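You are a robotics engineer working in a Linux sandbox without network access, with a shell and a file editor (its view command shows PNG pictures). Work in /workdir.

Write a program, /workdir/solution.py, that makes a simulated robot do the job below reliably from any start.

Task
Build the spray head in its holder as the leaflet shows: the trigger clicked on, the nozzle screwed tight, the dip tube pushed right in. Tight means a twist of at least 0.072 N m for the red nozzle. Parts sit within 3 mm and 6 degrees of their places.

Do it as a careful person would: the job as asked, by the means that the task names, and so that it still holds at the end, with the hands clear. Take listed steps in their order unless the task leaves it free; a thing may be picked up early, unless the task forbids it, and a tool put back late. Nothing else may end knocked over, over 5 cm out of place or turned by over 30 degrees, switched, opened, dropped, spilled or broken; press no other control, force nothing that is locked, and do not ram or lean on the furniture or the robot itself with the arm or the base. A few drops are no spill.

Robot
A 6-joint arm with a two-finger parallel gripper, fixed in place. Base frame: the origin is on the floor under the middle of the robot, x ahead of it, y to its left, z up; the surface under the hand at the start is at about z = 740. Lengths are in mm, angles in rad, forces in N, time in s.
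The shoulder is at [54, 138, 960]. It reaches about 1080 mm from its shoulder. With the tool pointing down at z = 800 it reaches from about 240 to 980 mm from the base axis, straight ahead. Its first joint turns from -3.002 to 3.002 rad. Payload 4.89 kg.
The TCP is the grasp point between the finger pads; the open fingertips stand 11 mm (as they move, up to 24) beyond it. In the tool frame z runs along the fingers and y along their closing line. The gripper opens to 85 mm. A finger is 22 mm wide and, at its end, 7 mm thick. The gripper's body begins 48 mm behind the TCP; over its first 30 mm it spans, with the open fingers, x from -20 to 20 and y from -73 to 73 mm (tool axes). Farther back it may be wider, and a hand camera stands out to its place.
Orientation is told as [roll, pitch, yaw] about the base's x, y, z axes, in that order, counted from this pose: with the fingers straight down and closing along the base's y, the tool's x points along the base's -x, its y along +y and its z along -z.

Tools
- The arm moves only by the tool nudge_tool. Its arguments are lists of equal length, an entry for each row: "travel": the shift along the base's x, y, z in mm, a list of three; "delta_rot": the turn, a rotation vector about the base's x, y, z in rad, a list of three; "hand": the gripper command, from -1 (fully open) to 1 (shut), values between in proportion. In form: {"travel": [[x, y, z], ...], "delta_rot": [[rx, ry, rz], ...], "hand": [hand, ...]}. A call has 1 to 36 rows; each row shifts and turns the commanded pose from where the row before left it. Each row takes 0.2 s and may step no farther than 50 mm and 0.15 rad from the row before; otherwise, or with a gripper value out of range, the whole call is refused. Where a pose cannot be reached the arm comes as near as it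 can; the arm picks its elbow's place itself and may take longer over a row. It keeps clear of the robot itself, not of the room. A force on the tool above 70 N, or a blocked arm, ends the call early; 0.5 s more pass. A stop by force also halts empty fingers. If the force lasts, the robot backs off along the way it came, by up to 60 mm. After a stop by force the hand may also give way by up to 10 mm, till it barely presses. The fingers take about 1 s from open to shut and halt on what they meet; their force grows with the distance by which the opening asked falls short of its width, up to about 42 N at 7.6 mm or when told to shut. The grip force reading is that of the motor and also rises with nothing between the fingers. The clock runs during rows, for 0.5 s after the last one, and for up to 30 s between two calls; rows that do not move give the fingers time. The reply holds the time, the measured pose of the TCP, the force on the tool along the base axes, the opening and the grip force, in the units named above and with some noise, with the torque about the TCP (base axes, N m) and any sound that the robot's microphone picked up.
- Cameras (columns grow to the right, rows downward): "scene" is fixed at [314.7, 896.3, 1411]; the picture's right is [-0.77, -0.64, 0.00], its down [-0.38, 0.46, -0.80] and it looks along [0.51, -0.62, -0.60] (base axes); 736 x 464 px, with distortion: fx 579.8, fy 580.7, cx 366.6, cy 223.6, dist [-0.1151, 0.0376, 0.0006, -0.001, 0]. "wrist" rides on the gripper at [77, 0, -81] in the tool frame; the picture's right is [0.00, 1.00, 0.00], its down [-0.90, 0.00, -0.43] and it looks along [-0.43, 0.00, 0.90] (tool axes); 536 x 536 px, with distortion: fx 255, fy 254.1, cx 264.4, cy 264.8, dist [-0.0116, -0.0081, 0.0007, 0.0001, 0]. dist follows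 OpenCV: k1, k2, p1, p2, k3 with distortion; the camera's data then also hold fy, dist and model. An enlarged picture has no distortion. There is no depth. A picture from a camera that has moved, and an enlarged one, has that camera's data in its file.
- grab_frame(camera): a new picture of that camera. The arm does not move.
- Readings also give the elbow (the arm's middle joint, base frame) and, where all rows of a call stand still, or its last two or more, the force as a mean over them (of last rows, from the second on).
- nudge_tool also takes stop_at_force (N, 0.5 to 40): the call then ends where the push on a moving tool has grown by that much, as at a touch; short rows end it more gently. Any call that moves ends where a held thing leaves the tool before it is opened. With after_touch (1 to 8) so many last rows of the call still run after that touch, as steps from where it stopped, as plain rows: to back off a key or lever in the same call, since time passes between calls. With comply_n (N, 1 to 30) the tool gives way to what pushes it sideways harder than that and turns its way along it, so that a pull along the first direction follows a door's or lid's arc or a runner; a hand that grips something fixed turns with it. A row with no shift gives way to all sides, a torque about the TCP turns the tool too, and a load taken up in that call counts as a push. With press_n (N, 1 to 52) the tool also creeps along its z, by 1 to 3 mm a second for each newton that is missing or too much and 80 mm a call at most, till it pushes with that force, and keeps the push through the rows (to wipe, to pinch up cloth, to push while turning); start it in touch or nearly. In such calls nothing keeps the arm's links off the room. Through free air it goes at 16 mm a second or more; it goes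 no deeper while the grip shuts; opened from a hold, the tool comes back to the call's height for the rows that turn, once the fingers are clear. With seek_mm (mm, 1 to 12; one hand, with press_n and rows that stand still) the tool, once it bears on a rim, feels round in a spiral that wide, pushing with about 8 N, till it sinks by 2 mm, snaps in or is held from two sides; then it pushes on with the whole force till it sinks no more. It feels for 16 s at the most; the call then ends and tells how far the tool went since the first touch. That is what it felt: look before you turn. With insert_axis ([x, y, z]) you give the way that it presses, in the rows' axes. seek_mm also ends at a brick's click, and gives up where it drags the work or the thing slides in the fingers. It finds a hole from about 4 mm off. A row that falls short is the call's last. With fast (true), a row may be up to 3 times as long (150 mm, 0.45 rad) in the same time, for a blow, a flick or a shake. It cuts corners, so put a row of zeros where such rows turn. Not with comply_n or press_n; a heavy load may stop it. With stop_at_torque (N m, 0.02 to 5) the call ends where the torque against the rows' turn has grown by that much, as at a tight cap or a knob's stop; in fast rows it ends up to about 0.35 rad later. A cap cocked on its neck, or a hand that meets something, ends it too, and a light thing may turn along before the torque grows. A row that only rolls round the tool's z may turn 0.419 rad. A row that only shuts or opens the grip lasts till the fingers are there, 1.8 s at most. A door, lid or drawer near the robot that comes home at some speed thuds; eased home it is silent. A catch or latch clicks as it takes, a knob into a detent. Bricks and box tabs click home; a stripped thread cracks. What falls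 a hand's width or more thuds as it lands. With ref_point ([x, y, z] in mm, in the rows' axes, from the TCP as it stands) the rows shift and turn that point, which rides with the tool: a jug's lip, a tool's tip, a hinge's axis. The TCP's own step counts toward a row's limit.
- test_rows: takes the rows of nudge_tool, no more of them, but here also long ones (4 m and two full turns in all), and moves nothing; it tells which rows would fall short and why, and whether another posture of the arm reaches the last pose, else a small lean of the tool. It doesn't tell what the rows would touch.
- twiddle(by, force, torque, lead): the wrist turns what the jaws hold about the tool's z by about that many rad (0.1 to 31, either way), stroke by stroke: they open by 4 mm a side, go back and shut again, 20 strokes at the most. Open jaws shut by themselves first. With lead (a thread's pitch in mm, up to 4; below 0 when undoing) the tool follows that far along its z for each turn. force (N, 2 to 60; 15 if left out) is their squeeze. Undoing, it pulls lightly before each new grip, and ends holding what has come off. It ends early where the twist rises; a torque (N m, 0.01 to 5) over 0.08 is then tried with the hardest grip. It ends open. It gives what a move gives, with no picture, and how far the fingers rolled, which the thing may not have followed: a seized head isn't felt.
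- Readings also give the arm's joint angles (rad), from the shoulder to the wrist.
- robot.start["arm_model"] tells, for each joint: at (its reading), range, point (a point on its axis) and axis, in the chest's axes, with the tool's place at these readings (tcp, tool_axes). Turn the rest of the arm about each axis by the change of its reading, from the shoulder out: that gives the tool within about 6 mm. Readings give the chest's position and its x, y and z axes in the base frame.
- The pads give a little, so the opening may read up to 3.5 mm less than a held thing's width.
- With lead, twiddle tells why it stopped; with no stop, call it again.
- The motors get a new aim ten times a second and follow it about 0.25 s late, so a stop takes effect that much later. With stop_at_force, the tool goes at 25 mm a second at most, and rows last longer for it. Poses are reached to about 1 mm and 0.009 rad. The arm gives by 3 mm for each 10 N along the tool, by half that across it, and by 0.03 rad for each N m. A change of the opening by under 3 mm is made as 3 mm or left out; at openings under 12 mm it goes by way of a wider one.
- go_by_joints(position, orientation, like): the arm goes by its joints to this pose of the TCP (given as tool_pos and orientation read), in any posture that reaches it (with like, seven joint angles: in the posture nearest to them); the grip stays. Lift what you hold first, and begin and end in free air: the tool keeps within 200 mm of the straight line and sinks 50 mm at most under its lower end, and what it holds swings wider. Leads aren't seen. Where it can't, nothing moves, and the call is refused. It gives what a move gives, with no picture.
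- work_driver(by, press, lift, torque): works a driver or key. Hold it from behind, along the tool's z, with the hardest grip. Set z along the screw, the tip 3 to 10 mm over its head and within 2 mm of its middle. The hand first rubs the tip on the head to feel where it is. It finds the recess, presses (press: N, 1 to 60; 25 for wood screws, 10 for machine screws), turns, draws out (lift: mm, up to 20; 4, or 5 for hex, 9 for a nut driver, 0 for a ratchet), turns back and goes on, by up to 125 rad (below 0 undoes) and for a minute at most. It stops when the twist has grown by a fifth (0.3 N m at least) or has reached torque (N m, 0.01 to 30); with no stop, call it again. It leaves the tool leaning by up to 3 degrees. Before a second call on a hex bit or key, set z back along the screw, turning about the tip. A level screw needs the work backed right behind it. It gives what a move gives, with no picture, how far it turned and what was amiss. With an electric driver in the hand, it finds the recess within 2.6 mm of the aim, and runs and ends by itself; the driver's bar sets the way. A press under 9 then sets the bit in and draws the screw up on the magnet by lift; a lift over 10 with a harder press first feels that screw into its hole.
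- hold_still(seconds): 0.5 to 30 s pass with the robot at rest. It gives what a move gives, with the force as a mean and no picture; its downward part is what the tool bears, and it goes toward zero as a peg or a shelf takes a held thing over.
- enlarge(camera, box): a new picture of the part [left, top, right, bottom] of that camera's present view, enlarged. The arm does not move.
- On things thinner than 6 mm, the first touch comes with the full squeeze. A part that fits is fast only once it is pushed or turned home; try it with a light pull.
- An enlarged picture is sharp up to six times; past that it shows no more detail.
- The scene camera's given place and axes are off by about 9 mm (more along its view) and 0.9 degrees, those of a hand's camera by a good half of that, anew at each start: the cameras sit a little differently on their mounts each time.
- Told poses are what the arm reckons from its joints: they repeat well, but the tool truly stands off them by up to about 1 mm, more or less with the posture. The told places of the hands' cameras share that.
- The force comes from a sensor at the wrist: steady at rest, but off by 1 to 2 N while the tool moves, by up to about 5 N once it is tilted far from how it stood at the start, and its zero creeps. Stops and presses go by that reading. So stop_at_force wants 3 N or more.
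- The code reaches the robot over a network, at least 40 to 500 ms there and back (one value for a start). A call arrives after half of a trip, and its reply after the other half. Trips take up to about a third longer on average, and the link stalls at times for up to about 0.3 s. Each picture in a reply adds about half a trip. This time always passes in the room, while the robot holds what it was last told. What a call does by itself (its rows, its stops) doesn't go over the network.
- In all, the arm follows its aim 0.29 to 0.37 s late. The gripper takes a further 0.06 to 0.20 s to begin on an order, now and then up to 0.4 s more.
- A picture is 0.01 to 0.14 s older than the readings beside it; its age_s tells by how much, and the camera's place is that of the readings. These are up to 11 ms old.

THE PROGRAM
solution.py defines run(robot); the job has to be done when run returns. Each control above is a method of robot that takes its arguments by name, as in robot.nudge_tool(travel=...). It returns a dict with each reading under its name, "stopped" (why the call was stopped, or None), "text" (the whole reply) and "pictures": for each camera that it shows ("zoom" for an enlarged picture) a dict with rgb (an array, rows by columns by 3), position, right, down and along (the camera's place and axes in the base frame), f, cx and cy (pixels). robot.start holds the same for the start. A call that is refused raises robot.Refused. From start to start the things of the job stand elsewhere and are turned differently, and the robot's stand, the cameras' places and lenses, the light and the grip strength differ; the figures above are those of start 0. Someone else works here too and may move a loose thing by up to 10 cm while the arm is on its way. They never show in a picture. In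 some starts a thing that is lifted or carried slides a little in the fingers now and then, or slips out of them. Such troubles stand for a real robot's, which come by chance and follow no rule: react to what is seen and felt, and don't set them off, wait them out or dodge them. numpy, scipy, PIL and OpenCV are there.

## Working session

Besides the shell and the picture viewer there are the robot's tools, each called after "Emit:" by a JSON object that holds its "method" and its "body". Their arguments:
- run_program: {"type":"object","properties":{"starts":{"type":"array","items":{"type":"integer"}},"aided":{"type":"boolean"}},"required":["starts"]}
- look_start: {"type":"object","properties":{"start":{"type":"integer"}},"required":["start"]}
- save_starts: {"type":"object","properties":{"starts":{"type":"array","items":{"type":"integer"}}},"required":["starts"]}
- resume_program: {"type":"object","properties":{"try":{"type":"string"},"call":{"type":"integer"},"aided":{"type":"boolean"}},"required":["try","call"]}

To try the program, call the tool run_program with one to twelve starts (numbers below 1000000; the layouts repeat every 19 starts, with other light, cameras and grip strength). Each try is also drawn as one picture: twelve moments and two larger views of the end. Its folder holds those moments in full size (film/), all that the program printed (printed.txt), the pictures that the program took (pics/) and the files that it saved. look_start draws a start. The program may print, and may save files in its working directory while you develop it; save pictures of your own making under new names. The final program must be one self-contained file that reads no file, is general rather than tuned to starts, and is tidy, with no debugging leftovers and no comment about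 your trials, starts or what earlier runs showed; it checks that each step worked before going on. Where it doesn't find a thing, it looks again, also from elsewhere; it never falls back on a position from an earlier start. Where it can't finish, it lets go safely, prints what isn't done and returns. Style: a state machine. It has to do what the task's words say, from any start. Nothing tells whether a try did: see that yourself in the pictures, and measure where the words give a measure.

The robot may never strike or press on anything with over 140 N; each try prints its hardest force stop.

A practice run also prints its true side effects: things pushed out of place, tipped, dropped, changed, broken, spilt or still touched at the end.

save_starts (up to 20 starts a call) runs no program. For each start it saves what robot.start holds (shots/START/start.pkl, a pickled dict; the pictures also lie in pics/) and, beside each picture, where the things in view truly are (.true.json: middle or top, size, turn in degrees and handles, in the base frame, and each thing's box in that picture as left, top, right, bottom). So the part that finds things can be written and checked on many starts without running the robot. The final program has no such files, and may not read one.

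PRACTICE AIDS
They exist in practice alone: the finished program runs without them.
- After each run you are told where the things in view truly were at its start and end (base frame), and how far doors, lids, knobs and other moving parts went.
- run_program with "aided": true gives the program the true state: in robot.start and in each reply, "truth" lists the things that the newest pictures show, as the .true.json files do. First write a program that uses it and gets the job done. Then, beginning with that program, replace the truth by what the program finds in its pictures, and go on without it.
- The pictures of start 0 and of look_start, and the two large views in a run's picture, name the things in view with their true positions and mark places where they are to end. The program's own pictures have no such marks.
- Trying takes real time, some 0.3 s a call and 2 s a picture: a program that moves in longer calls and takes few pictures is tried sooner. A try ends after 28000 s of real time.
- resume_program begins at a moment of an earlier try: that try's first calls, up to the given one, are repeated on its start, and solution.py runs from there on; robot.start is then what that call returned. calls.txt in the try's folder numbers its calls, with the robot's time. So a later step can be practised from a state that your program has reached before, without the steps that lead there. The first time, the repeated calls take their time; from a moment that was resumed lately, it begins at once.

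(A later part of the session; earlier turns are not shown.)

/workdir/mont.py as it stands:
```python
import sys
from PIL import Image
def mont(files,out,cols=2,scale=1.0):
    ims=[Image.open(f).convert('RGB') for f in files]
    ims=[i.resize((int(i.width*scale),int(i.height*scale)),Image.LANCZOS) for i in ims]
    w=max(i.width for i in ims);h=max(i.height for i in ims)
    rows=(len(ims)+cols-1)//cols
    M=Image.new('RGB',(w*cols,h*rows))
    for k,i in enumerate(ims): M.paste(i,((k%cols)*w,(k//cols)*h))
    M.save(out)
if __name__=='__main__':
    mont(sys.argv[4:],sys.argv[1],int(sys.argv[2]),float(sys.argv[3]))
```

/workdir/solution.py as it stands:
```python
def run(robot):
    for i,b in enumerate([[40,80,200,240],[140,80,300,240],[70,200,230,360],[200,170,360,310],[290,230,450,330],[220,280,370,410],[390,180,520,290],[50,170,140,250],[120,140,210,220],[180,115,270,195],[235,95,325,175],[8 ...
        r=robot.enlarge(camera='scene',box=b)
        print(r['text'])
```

View /tmp/a.png

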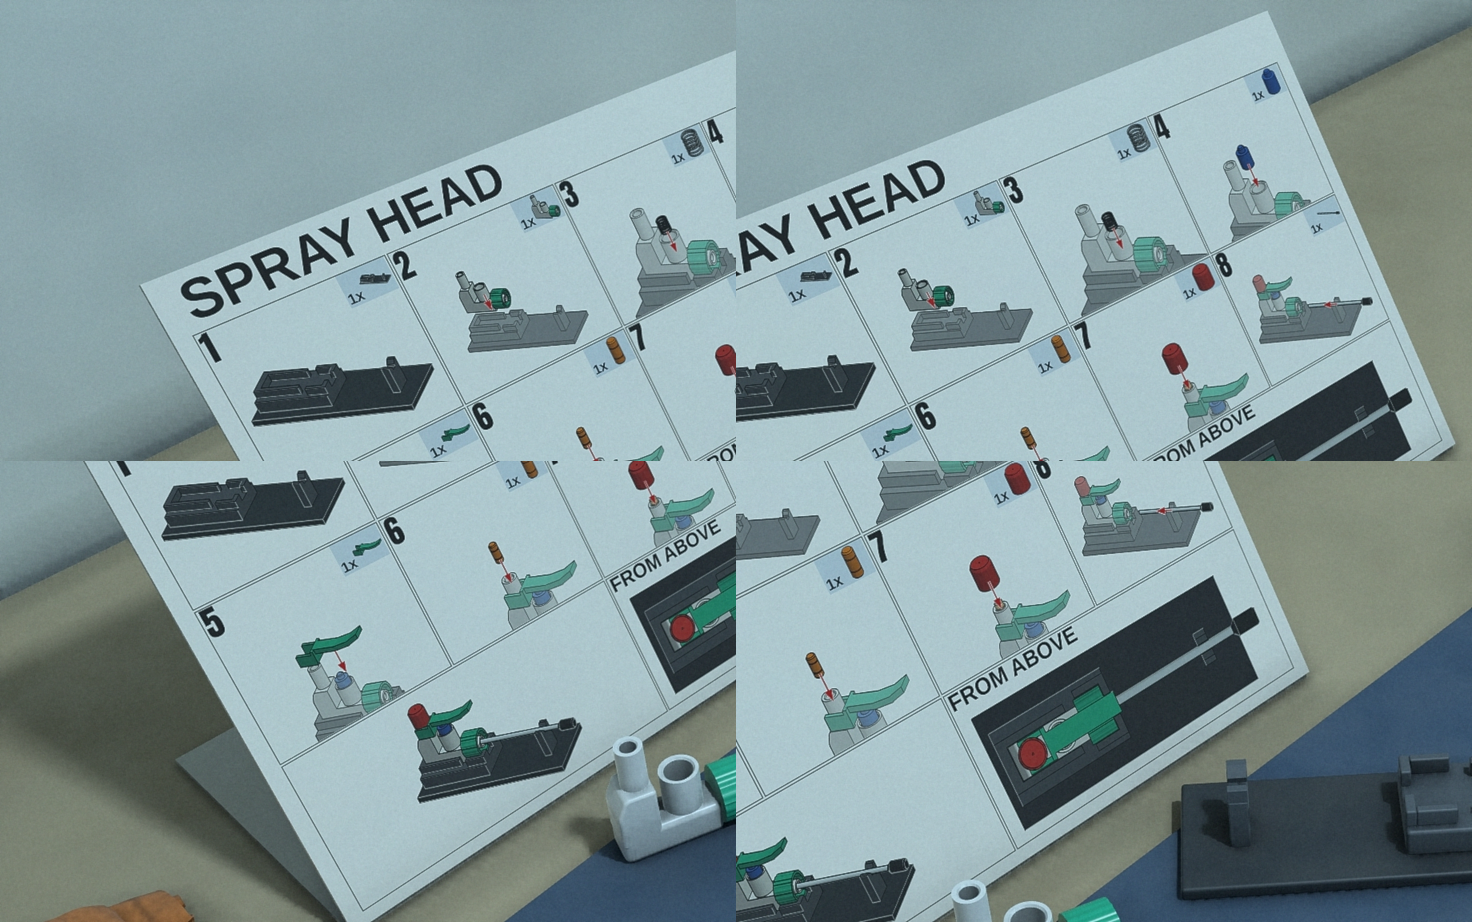

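View /tmp/b.png

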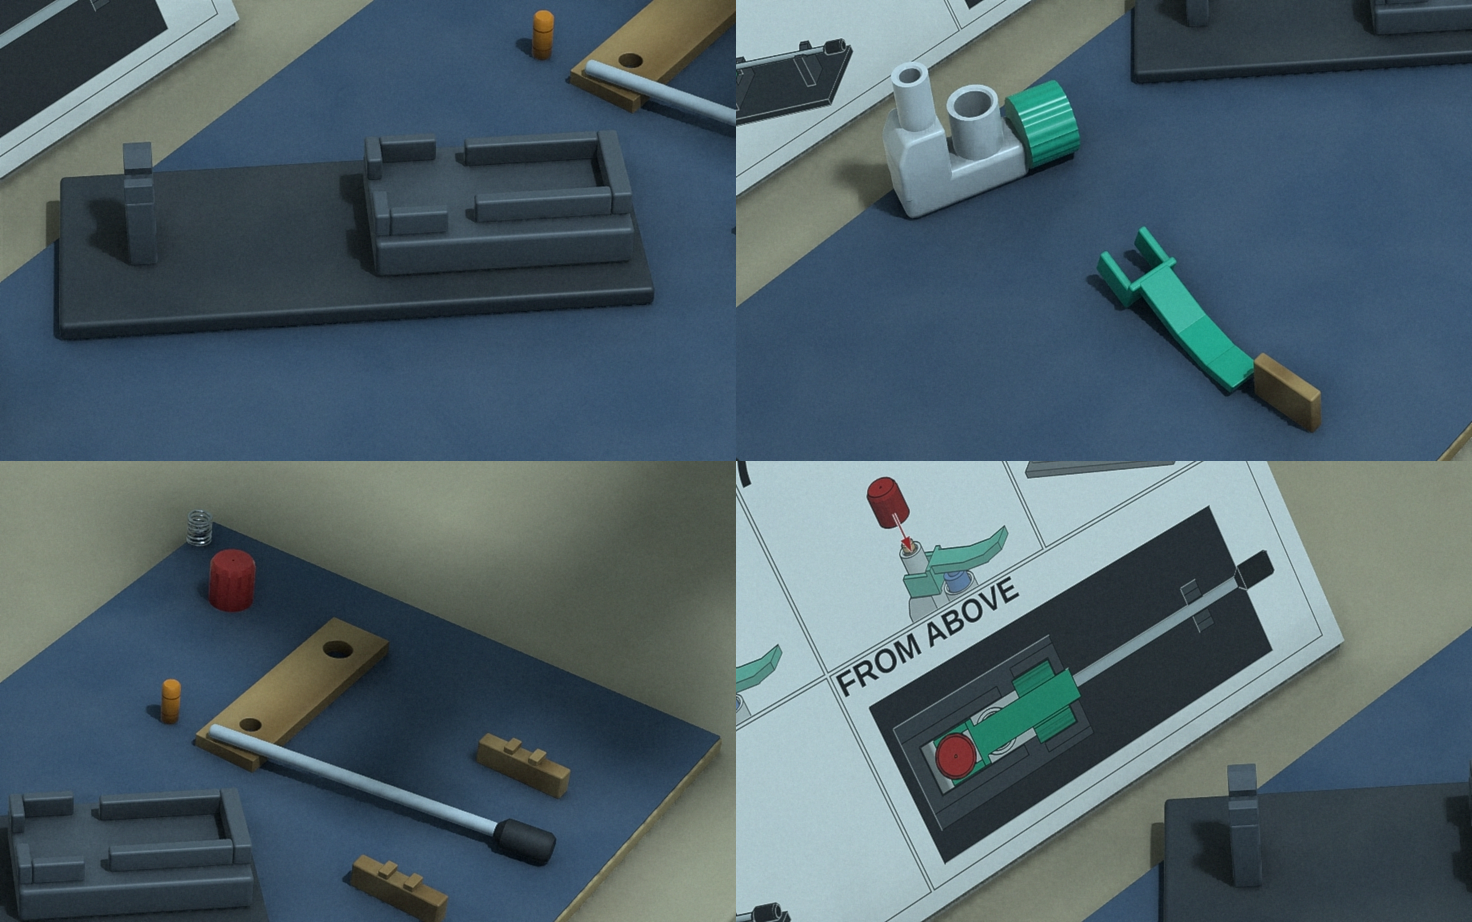

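View /tmp/c.png

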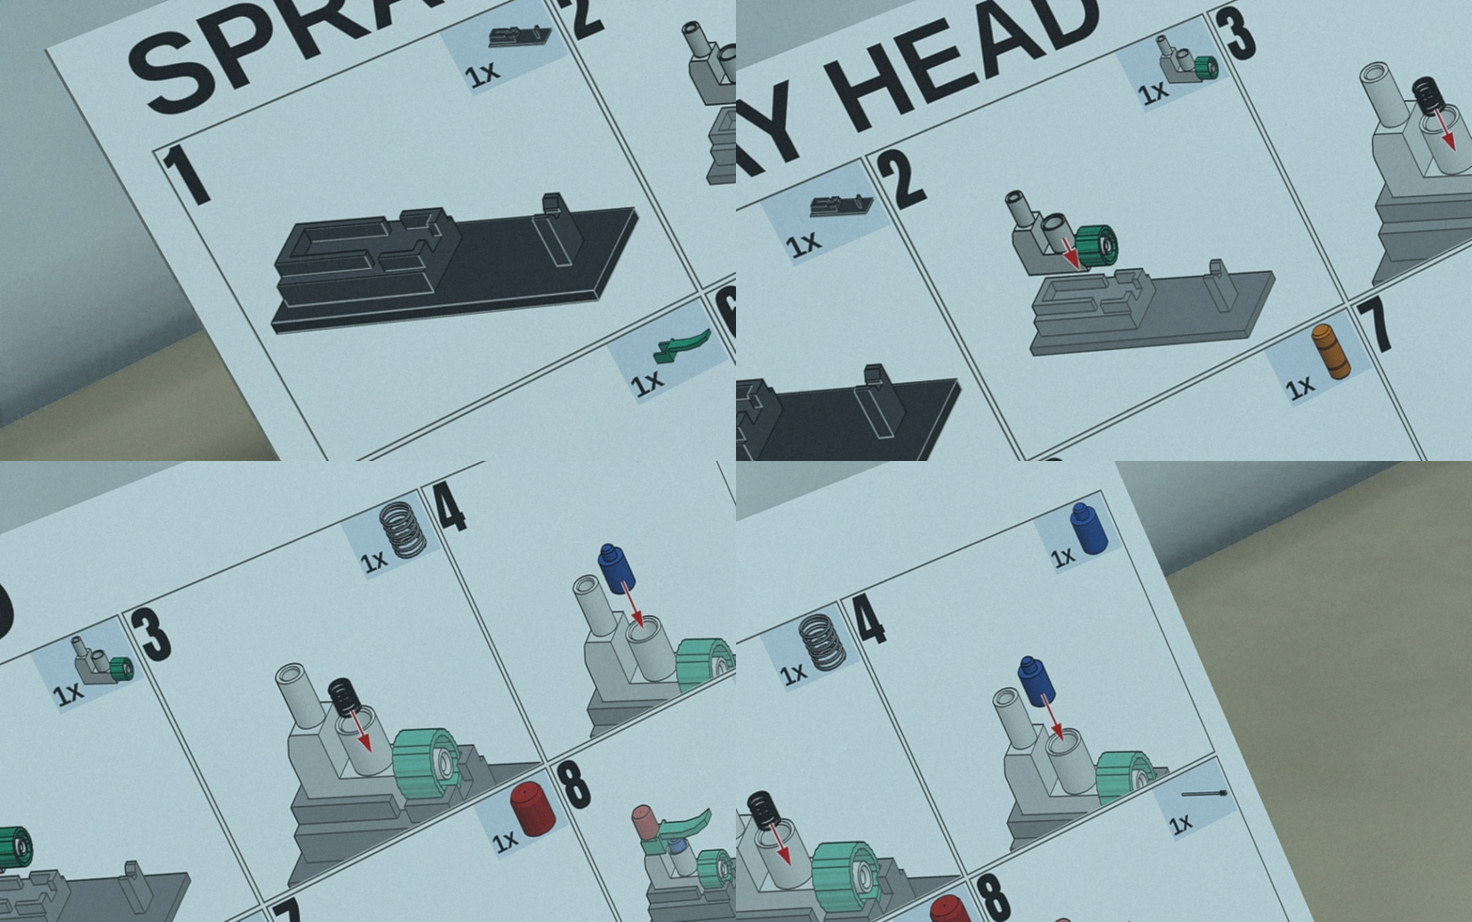

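View /tmp/d.png

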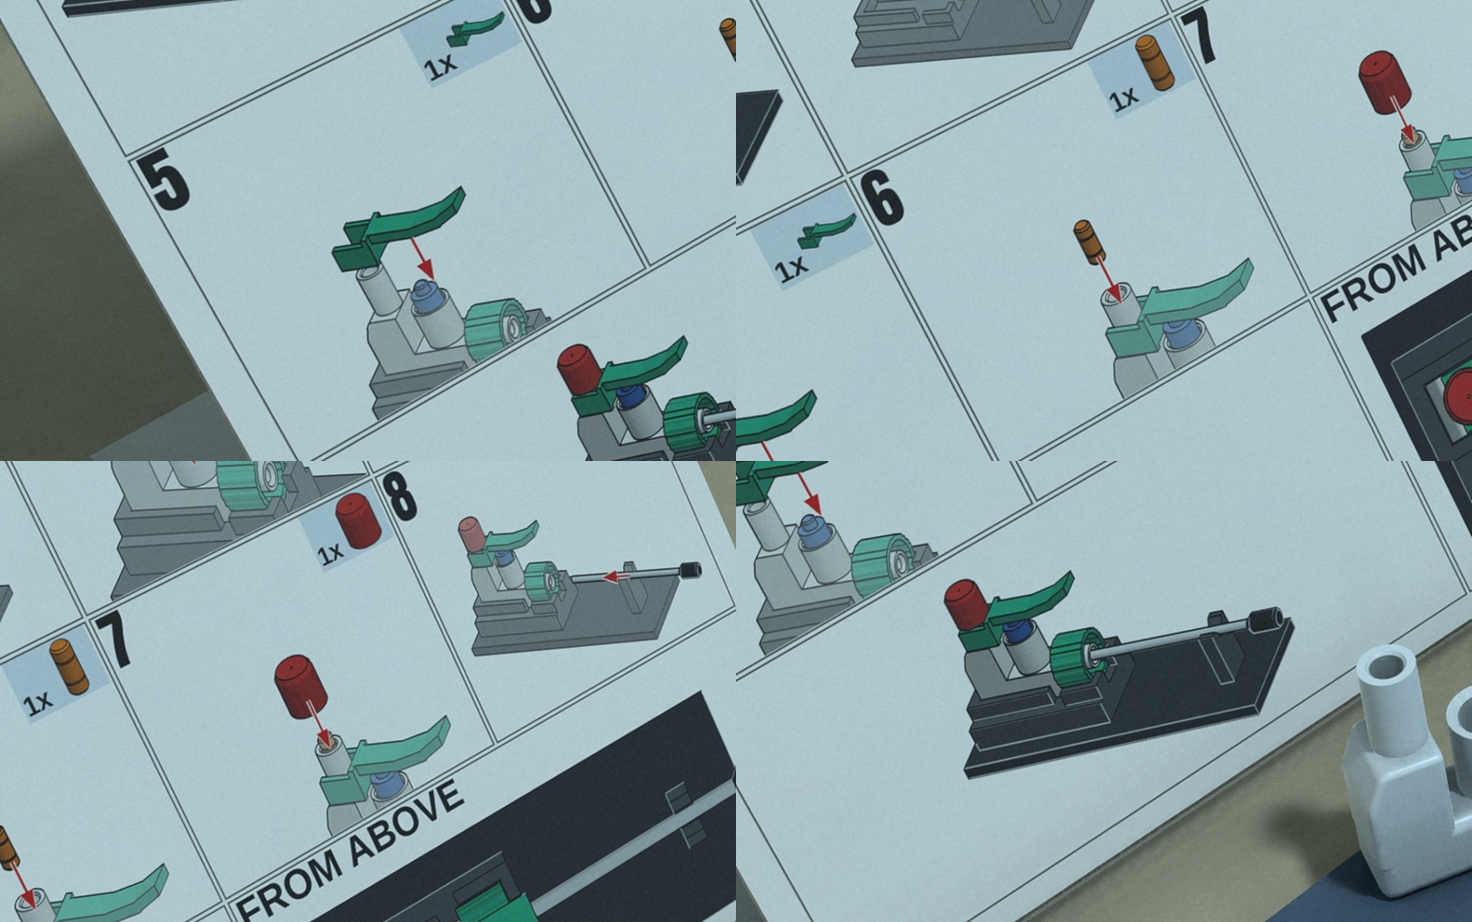

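```bash
cd /workdir; python3 - <<'E'
import json,pickle,numpy as np
from PIL import Image, ImageDraw
ims=[]
for s in range(19):
    d=pickle.load(open(f'shots/{s}/start.pkl','rb'))
    T=json.load(open(f'shots/{s}/pics/000_scene.true.json'))['things']
    B=np.array([t['box'] for t in T if t['name'] not in('leaflet','blue work board')])
    l,t,r,b=B[:,0].min()-25,B[:,1].min()-25,B[:,2].max()+25,B[:,3].max()+25
    im=Image.fromarray(d['pictures']['scene']['rgb']).crop((l,t,r,b))
    k=min(640/im.width,480/im.height)
    im=im.resize((int(im.width*k),int(im.height*k)),Image.LANCZOS)
    ImageDraw.Draw(im).text((5,5),str(s),fill='yellow')
    im.save(f'/tmp/s{s}.png')
E
python3 mont.py /tmp/a.png 3 1 /tmp/s{1..9}.png; python3 mont.py /tmp/b.png 3 1 /tmp/s{10..18}.png
```

```text
(no output)
```

View /tmp/a.png

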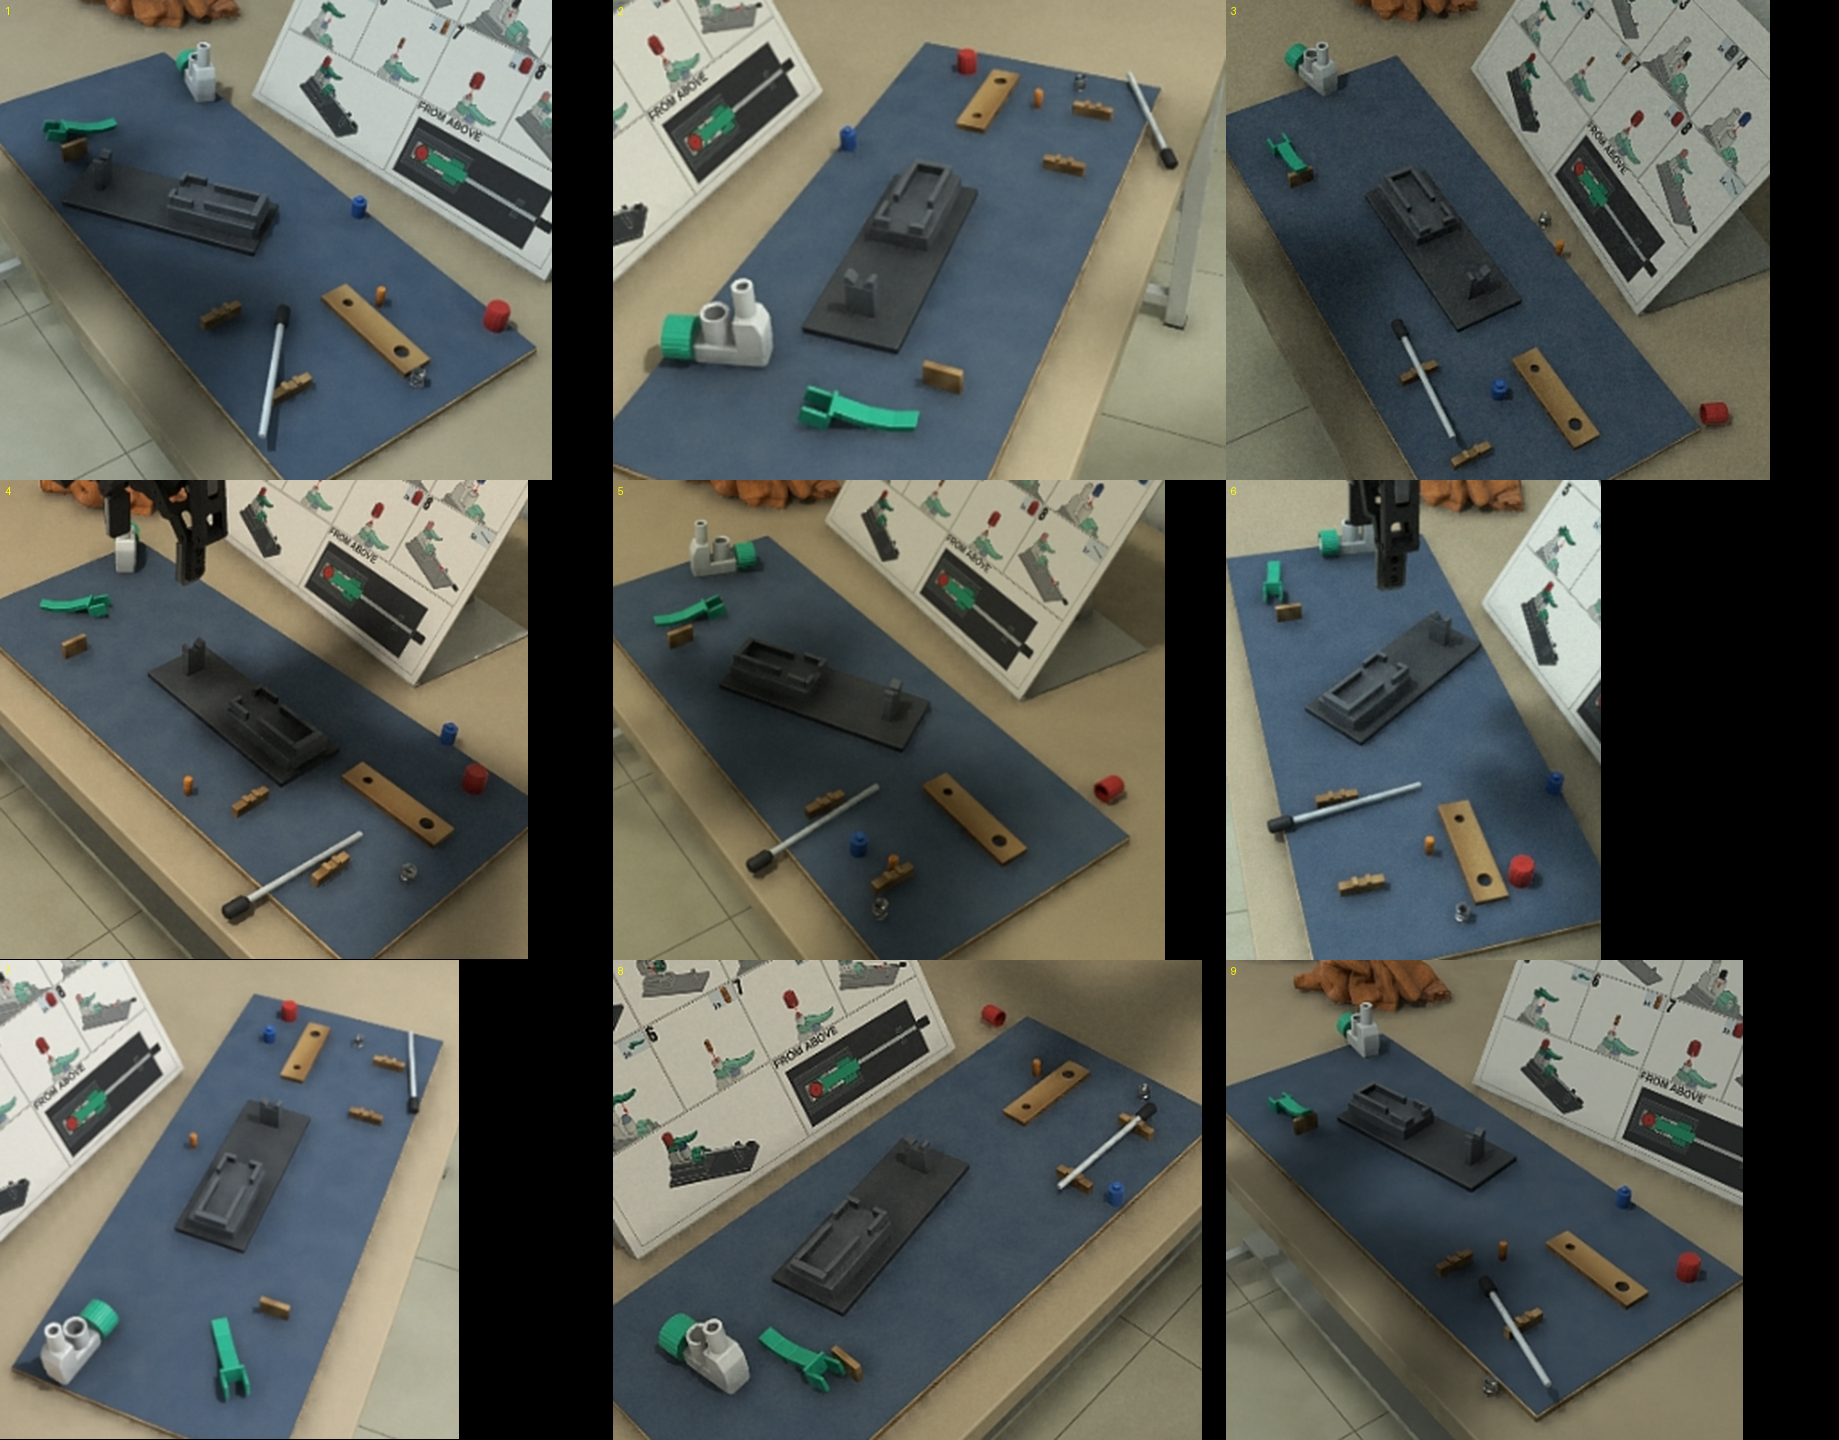

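View /tmp/b.png

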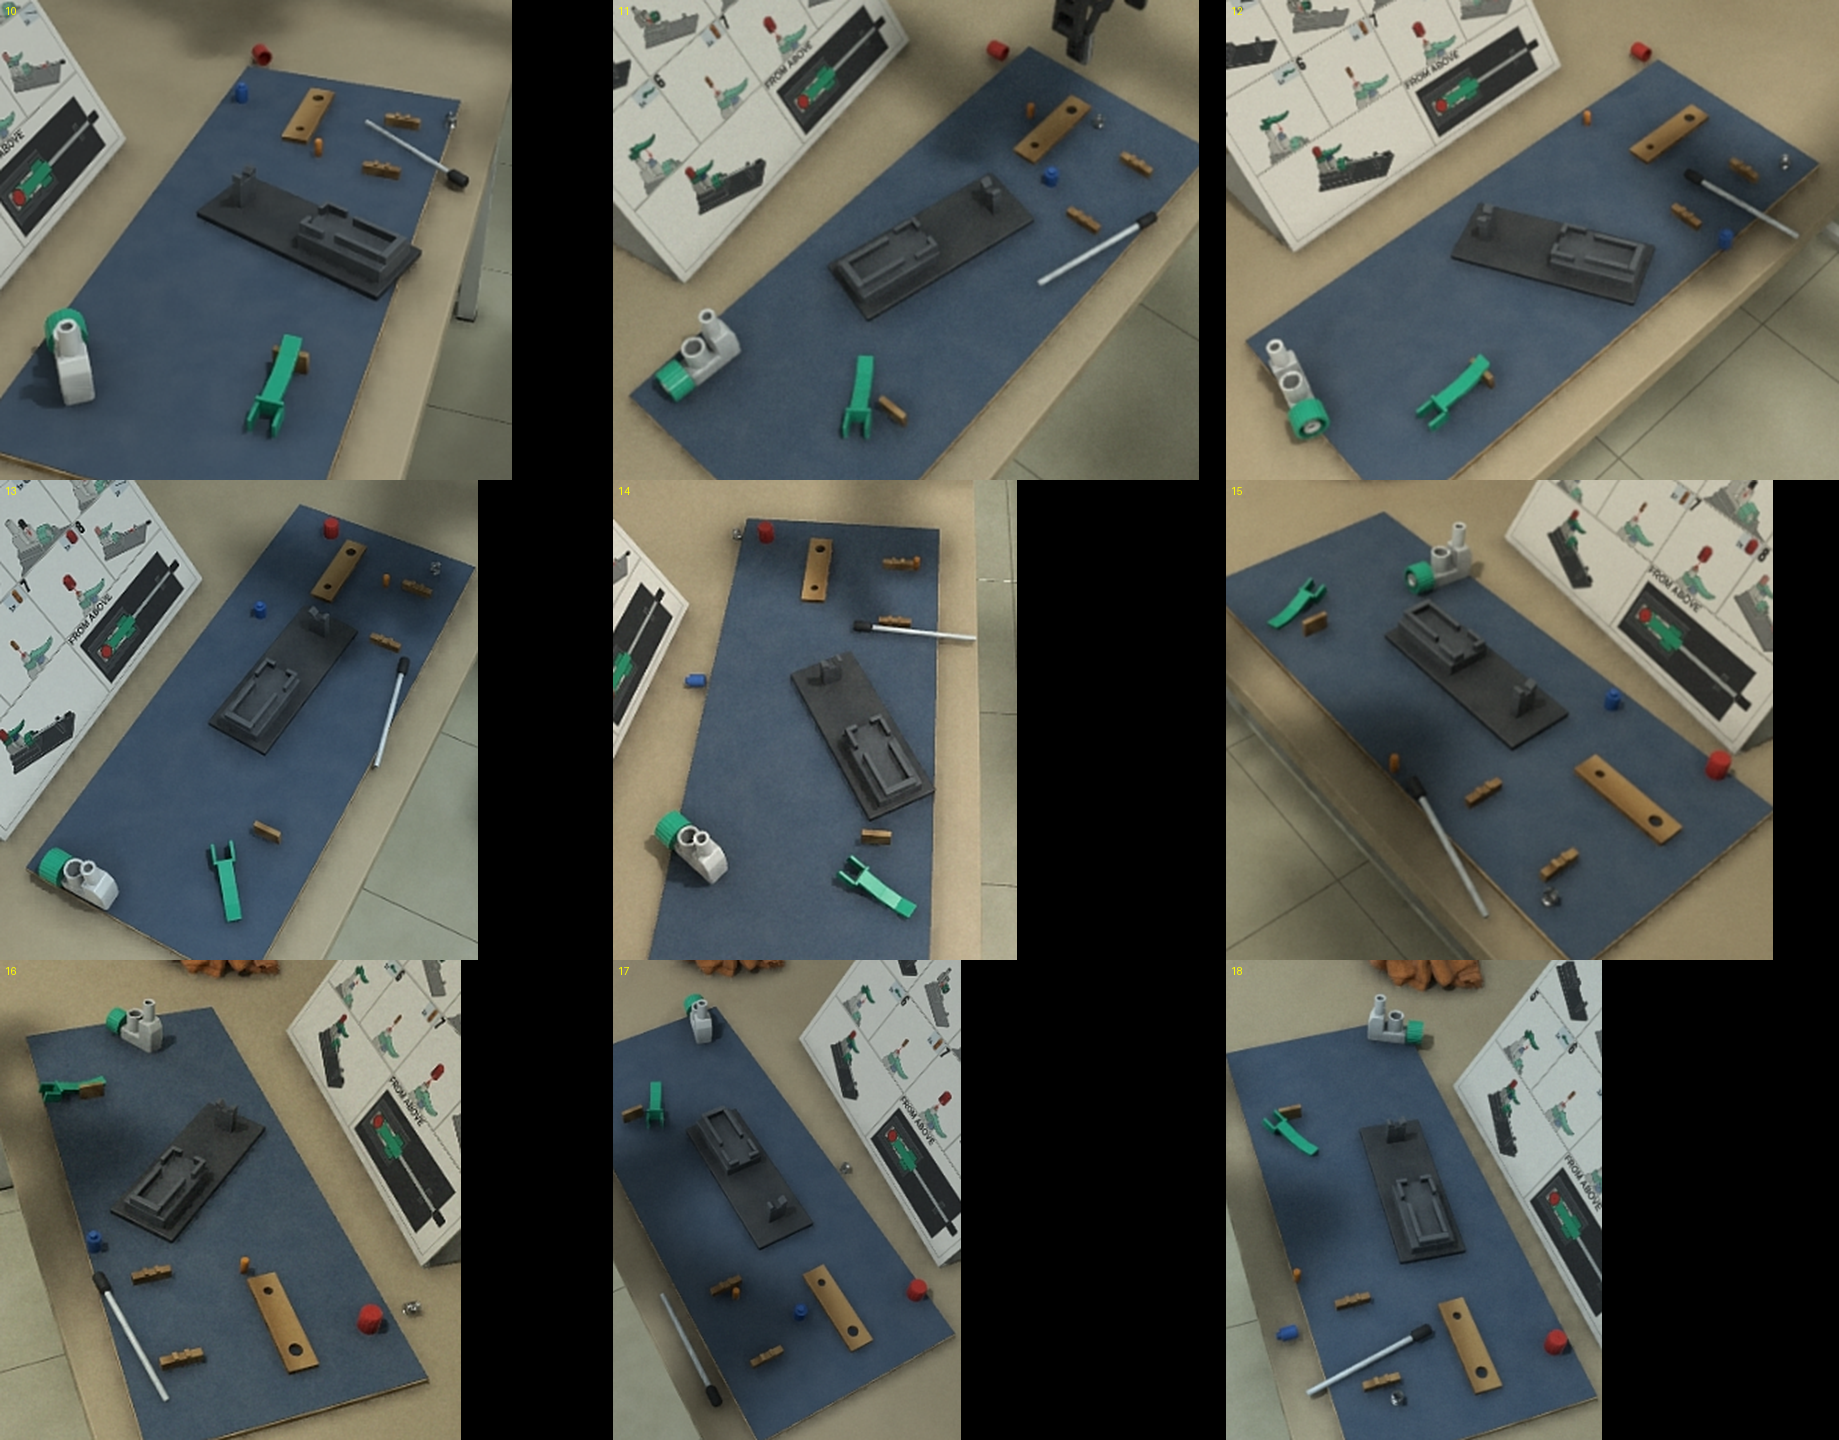

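```bash
cd /workdir; mkdir -p dev; cat > dev/base.py <<'E'
import numpy as np, pickle, time
from scipy.spatial.transform import Rotation as Rot
R0=np.diag([-1.,1,-1])
def rz(a): return Rot.from_rotvec([0,0,a]).as_matrix()
def ry(a): return Rot.from_rotvec([0,a,0]).as_matrix()
def rx(a): return Rot.from_rotvec([a,0,0]).as_matrix()
def ori(yaw,pitch=0,roll=0): return rz(yaw)@ry(pitch)@rx(roll)@R0
class Arm:
    def __init__(s,robot):
        s.r=robot; s.last=robot.start; s.hand=-1; s.log=[]
    @property
    def p(s): return np.array(s.last['tool_pos'],float)
    @property
    def R(s): return Rot.from_euler('xyz',s.last['orientation']).as_matrix()@R0
    def rows(s,tr,ro,hand=None,**k):
        if hand is not None: s.hand=hand
        s.last=s.r.nudge_tool(travel=[list(map(float,t)) for t in tr],delta_rot=[list(map(float,t)) for t in ro],hand=[float(s.hand)]*len(tr),**k)
        return s.last
    def go(s,p,R=None,step=40,astep=0.14,hand=None,**k):
        R=s.R if R is None else R
        d=np.array(p,float)-s.p; w=Rot.from_matrix(R@s.R.T).as_rotvec()
        n=int(max(1,np.ceil(np.linalg.norm(d)/step),np.ceil(np.linalg.norm(w)/astep)))
        return s.rows([d/n]*n+[[0,0,0]],[w/n]*n+[[0,0,0]],hand,**k)
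    def zoom(s,pt,size,tag=''):
        # size: half-size in mm
        C=s.p+s.R@np.array([77,0,-81.]); A=s.R@np.array([[0,1,0],[-.9032,0,-.4292],[-.4292,0,.9032]]).T
        q=A.T@(np.array(pt)-C); u=264.4+255*q[0]/q[2]; v=264.8+255*q[1]/q[2]; h=max(44,255*size/q[2])
        b=[int(max(0,u-h)),int(max(0,v-h)),int(min(536,u+h)),int(min(536,v+h))]
        r=s.r.enlarge(camera='wrist',box=b)
        s.log.append(dict(tag=tag,pic=r['pictures']['zoom'],p=s.p,R=s.R,box=b,keys=list(r.keys())))
        return r
    def frame(s,cam='wrist',tag=''):
        r=s.r.grab_frame(camera=cam)
        s.log.append(dict(tag=tag,pic=r['pictures'][cam],p=s.p,R=s.R,keys=list(r.keys())))
        return r
    def save(s,name='log.pkl'):
        pickle.dump([{**l,'pic':dict(l['pic'])} for l in s.log],open(name,'wb'))
E
cat > dev/e1.py <<'E'
def run(robot):
    a=Arm(robot)
    T={t['name']:t for t in robot.start['truth']} if isinstance(robot.start['truth'],list) else robot.start['truth']
    print(robot.start['truth'])
    t0=time.time()
    r=a.go([700,330,950],ori(0)); print(r.keys(),r['text'],r['pictures'].keys(),time.time()-t0)
    for i in range(3):
        r=a.rows([[0,0,0]],[[0,0,0]]); print(r['tool_pos'],r['orientation'],r['time'],time.time()-t0)
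    r=a.go([700,330,950],ori(0)); print(r['tool_pos'],r['orientation'],time.time()-t0)
    r=a.frame(); print(r.keys(),r['text'],time.time()-t0)
    r=a.zoom([768,337,772],100); print(r.keys(),r['text'],time.time()-t0)
    r=robot.enlarge(camera='wrist',box=[0,0,536,536]); print(r['text'],r['pictures']['zoom']['rgb'].shape,time.time()-t0)
    r=robot.enlarge(camera='wrist',box=[100,200,436,300]); print(r['text'],r['pictures']['zoom']['rgb'].shape,time.time()-t0)
    r=robot.enlarge(camera='wrist',box=[250,250,270,270]); print(r['text'],r['pictures']['zoom']['rgb'].shape,time.time()-t0)
    for h in [-1,-0.5,0,0.5,0.8,1]:
        r=a.rows([[0,0,0]],[[0,0,0]],h); print(h,r['width'],r['grip_force'],r['time'])
        a.zoom(a.p,50,'fingers')
    print(robot.test_rows(travel=[[500,0,0]],delta_rot=[[0,0,0]],hand=[1]))
    a.save()
E
cat dev/base.py dev/e1.py > solution.py
```

```text
(no output)
```

Emit:
{"method": "run_program", "body": {"starts": [0], "aided": true}}

```text
start 0: the program ran to its end; ended at 23 s after 23 calls; force stops 0; side effects: none; picture: runs/003_start0/film.png
truly, at the start (base frame, mm): spray head holder middle [768.0, 337.0, 772.0], turned 44.0 degrees; pump body middle [829.0, 519.0, 785.0], turned -112.0 degrees; steel spring middle [850.0, 79.0, 756.0], turned 36.0 degrees; blue piston middle [605.0, 269.0, 761.0], turned -31.0 degrees; orange swirl pin middle [779.0, 202.0, 759.0], turned 38.0 degrees; white dip tube middle [679.0, 194.0, 757.0], turned -170.0 degrees; green trigger middle [705.0, 527.0, 757.0], turned 171.0 degrees; red nozzle middle [810.0, 110.0, 760.0], turned -90.0 degrees; blue work board middle [720.0, 370.0, 755.0], turned -90.0 degrees
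truly, at the end (base frame, mm): spray head holder middle [768.0, 337.0, 772.0], turned 44.0 degrees; pump body middle [829.0, 519.0, 785.0], turned -112.0 degrees; steel spring middle [850.0, 79.0, 756.0], turned 36.0 degrees; blue piston middle [605.0, 269.0, 761.0], turned -31.0 degrees; orange swirl pin middle [779.0, 202.0, 759.0], turned 38.0 degrees; white dip tube middle [679.0, 194.0, 757.0], turned -170.0 degrees; green trigger middle [705.0, 527.0, 757.0], turned 171.0 degrees; red nozzle middle [810.0, 110.0, 760.0], turned -90.0 degrees; blue work board middle [720.0, 370.0, 755.0], turned -90.0 degrees; leaflet middle [997.0, 462.0, 873.0], turned -93.0 degrees
950.2] [0.002, 0.002, 0.0] 6.3 4.463233232498169
[700.7, 329.9, 950.1] [-0.005, -0.004, 0.0] 5.352039337158203
dict_keys(['stopped', 'text', 'taken', 'truth', 'pictures']) taken 6.236037254333496
dict_keys(['stopped', 'text', '3.09 times; it has an f, cx and cy of its own', 'truth', 'pictures']) 3.09 times; it has an f, cx and cy of its own 7.168804883956909
0.91 times; it has an f, cx and cy of its own (536, 536, 3) 8.042555093765259
1.58 times; it has an f, cx and cy of its own (536, 536, 3) 8.960837841033936
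14.32 times; it has an f, cx and cy of its own (536, 536, 3) 9.89928674697876
-1 85.2 0.1 11.7
-0.5 64.3 0.1 13.8
0 42.4 0.1 16.1
0.5 21.1 0.1 18.2
0.8 8.4 0.2 20.3
1 0.0 34.0 22.3
{'stopped': None, 'text': 'would fall short: row 1 (row 1: joint 3 at its end (1 is at the shoulder); short by 309.0 mm and 0.0 rad; no clear posture reaches the last pose from here)', 'would fall short': 'row 1 (row 1: joint 3 at its end (1 is at the shoulder); short by 309.0 mm and 0.0 rad; no clear posture reaches the last pose from here)', 'truth': [{'name': 'spray head holder', 'centre': [768.0, 337.0, 772.0], 'size': [210.0, 80.0, 46.0], 'yaw': 44.0, 'tilt': 0, 'foot_top_z': [749.0, 794.0]}, {'name': 'pump body', 'centre': [829.0, 519.0, 785.0], 'size': [78.0, 33.0, 72.0], 'yaw': -112.0, 'tilt': 0, 'foot_top_z': [749.0, 821.0]}, {'name': 'steel spring', 'centre': [850.0, 79.0, 756.0], 'size': [12.0, 12.0, 14.0], 'yaw': 36.0, 'tilt': 0, 'foot_top_z': [749.0, 763.0]}, {'name': 'blue piston', 'centre': [605.0, 269.0, 761.0], 'size': [15.0, 15.0, 24.0], 'yaw': -31.0, 'tilt': 0, 'foot_top_z': [749.0, 772.0]}, {'name': 'orange swirl pin', 'centre': [779.0, 202.0, 759.0], 'size': [8.0, 8.0, 20.0], 'yaw': 38.0, 'tilt': 0, 'foot_top_z': [749.0, 769.0]}, {'name': 'white dip tube', 'centre': [679.0, 194.0, 757.0], 'size': [152.0, 13.0, 13.0], 'yaw': -170.0, 'tilt': 2, 'foot_top_z': [749.0, 766.0]}, {'name': 'green trigger', 'centre': [705.0, 527.0, 757.0], 'size': [79.0, 23.0, 30.0], 'yaw': 171.0, 'tilt': 21, 'foot_top_z': [729.0, 785.0]}, {'name': 'red nozzle', 'centre': [810.0, 110.0, 760.0], 'size': [21.0, 21.0, 22.0], 'yaw': -90.0, 'tilt': 0, 'foot_top_z': [749.0, 771.0]}, {'name': 'blue work board', 'centre': [720.0, 370.0, 755.0], 'size': [620.0, 270.0, 30.0], 'yaw': -90.0, 'tilt': 0, 'foot_top_z':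 [740.0, 769.0]}, {'name': 'leaflet', 'centre': [997.0, 462.0, 873.0], 'size': [420.0, 193.0, 265.0], 'yaw': -93.0, 'tilt': 0, 'foot_top_z': [740.0, 1005.0]}], 'pictures': {}}
```

```bash
cd /workdir; cut -c1-600 runs/003_start0/printed.txt | sed -n 2,30p; ls runs/003_start0 runs/003_start0/pics; cat runs/003_start0/calls.txt | tr '\n' ';'
```

```text
dict_keys(['stopped', 'text', 'time', 'tool_pos', 'orientation', 'wrist_force', 'ft_torque', 'width', 'grip_force', 'joint angles', 'elbow', "joints allow a turn about the tool's z of", 'chest position', 'chest axes', 'truth', 'pictures']) time: 2.5
tool_pos: [699.0, 330.4, 950.1]
orientation: [0.002, 0.004, 0.0]
wrist_force: [-0.2, -0.5, 0.2]
ft_torque: [0.06, -0.03, -0.01]
width: 85.2
grip_force: 0.0
joint angles: [0.288, 0.585, 0.0, 1.304, 1.885, 1.569, 0.288]
elbow: [283.0, 74.2, 1313.9]
joints allow a turn about the tool's z of: [2.618, -3.316]
chest position: [0.1, -0.1, 960.0]
chest axes: [[1.0, 0.0, 0.0], [0.0, 1.0, 0.0], [0.0, 0.0, 1.0]] dict_keys([]) 1.5762825012207031
[699.1, 330.1, 950.2] [0.002, 0.002, 0.0] 3.7 2.3985977172851562
[699.1, 330.1, 950.2] [0.002, 0.002, 0.0] 5.1 3.2851693630218506
[699.1, 330.1, 950.2] [0.002, 0.002, 0.0] 6.3 4.463233232498169
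[700.7, 329.9, 950.1] [-0.005, -0.004, 0.0] 5.352039337158203
dict_keys(['stopped', 'text', 'taken', 'truth', 'pictures']) taken 6.236037254333496
dict_keys(['stopped', 'text', '3.09 times; it has an f, cx and cy of its own', 'truth', 'pictures']) 3.09 times; it has an f, cx and cy of its own 7.168804883956909
0.91 times; it has an f, cx and cy of its own (536, 536, 3) 8.042555093765259
1.58 times; it has an f, cx and cy of its own (536, 536, 3) 8.960837841033936
14.32 times; it has an f, cx and cy of its own (536, 536, 3) 9.89928674697876
-1 85.2 0.1 11.7
-0.5 64.3 0.1 13.8
0 42.4 0.1 16.1
0.5 21.1 0.1 18.2
0.8 8.4 0.2 20.3
1 0.0 34.0 22.3
{'stopped': None, 'text': 'would fall short: row 1 (row 1: joint 3 at its end (1 is at the shoulder); short by 309.0 mm and 0.0 rad; no clear posture reaches the last pose from here)', 'would fall short': 'row 1 (row 1: joint 3 at its end (1 is at the shoulder); short by 309.0 mm and 0.0 rad; no clear posture reaches the last pose from here)', 'truth': [{'name': 'spray head holder', 'centre': [768.0, 337.0, 772.0], 'size': [210.0, 80.0, 46.0], 'yaw': 44.0, 'tilt': 0, 'foot_top_z': [749.0, 794.0]}, {'name': 'pump body', 'centre': [829.0, 519.0, 785.0], 'size': [78.0, 33.0, 72.0], 'yaw': -112.0,
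runs/003_start0:
calls.txt
film
film.png
log.pkl
pics
printed.txt
solution.py

runs/003_start0/pics:
000_scene.json
000_scene.png
000_wrist.json
000_wrist.png
007_wrist.json
007_wrist.png
008_zoom.json
008_zoom.png
009_zoom.json
009_zoom.png
010_zoom.json
010_zoom.png
011_zoom.json
011_zoom.png
014_zoom.json
014_zoom.png
016_zoom.json
016_zoom.png
019_zoom.json
019_zoom.png
021_zoom.json
021_zoom.png
023_zoom.json
023_zoom.png
026_zoom.json
026_zoom.png
1 2.5 s nudge_tool;2 3.7 s nudge_tool;3 5.1 s nudge_tool;4 6.3 s nudge_tool;5 7.6 s nudge_tool;6 8.0 s grab_frame;7 8.6 s enlarge;8 9.1 s enlarge;9 9.7 s enlarge;10 10.2 s enlarge;11 11.7 s nudge_tool;12 12.0 s enlarge;13 13.8 s nudge_tool;14 14.2 s enlarge;15 16.1 s nudge_tool;16 16.4 s enlarge;17 18.2 s nudge_tool;18 18.6 s enlarge;19 20.3 s nudge_tool;20 20.7 s enlarge;21 22.3 s nudge_tool;22 22.7 s enlarge;23 23.3 s test_rows;
```

```bash
cd /workdir; P=runs/003_start0/pics; python3 mont.py /tmp/a.png 3 1 $P/007_wrist.png $P/008_zoom.png $P/009_zoom.png $P/019_zoom.png $P/023_zoom.png $P/026_zoom.png; cat $P/007_wrist.json $P/009_zoom.json $P/010_zoom.json $P/026_zoom.json
```

```text
{"position": [624.2, 330.1, 1030.6], "right": [-0.0014, 1.0, -0.0048], "down": [0.9006, 0.0034, 0.4345], "along": [0.4346, -0.0038, -0.9006], "f": 255.0, "cx": 264.4, "cy": 264.8, "fy": 254.1, "dist": [-0.0116, -0.0081, 0.0007, 0.0001, 0], "model": "radial", "age_s": 0.079}{"position": [624.2, 330.1, 1030.6], "right": [-0.0013, 1.0, -0.0048], "down": [0.9007, 0.0033, 0.4344], "along": [0.4345, -0.0038, -0.9007], "f": 231.0, "cx": 264.7, "cy": 265.3, "age_s": 0.091}{"position": [624.2, 330.1, 1030.6], "right": [-0.0013, 1.0, -0.0048], "down": [0.9007, 0.0033, 0.4344], "along": [0.4345, -0.0037, -0.9007], "f": 403.4, "cx": 262.2, "cy": 291.8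, "age_s": 0.078}{"position": [624.2, 330.1, 1030.6], "right": [-0.0013, 1.0, -0.0048], "down": [0.9007, 0.0033, 0.4344], "along": [0.4345, -0.0037, -0.9007], "f": 559.9, "cx": 268.9, "cy": 81.3, "age_s": 0.087}
```

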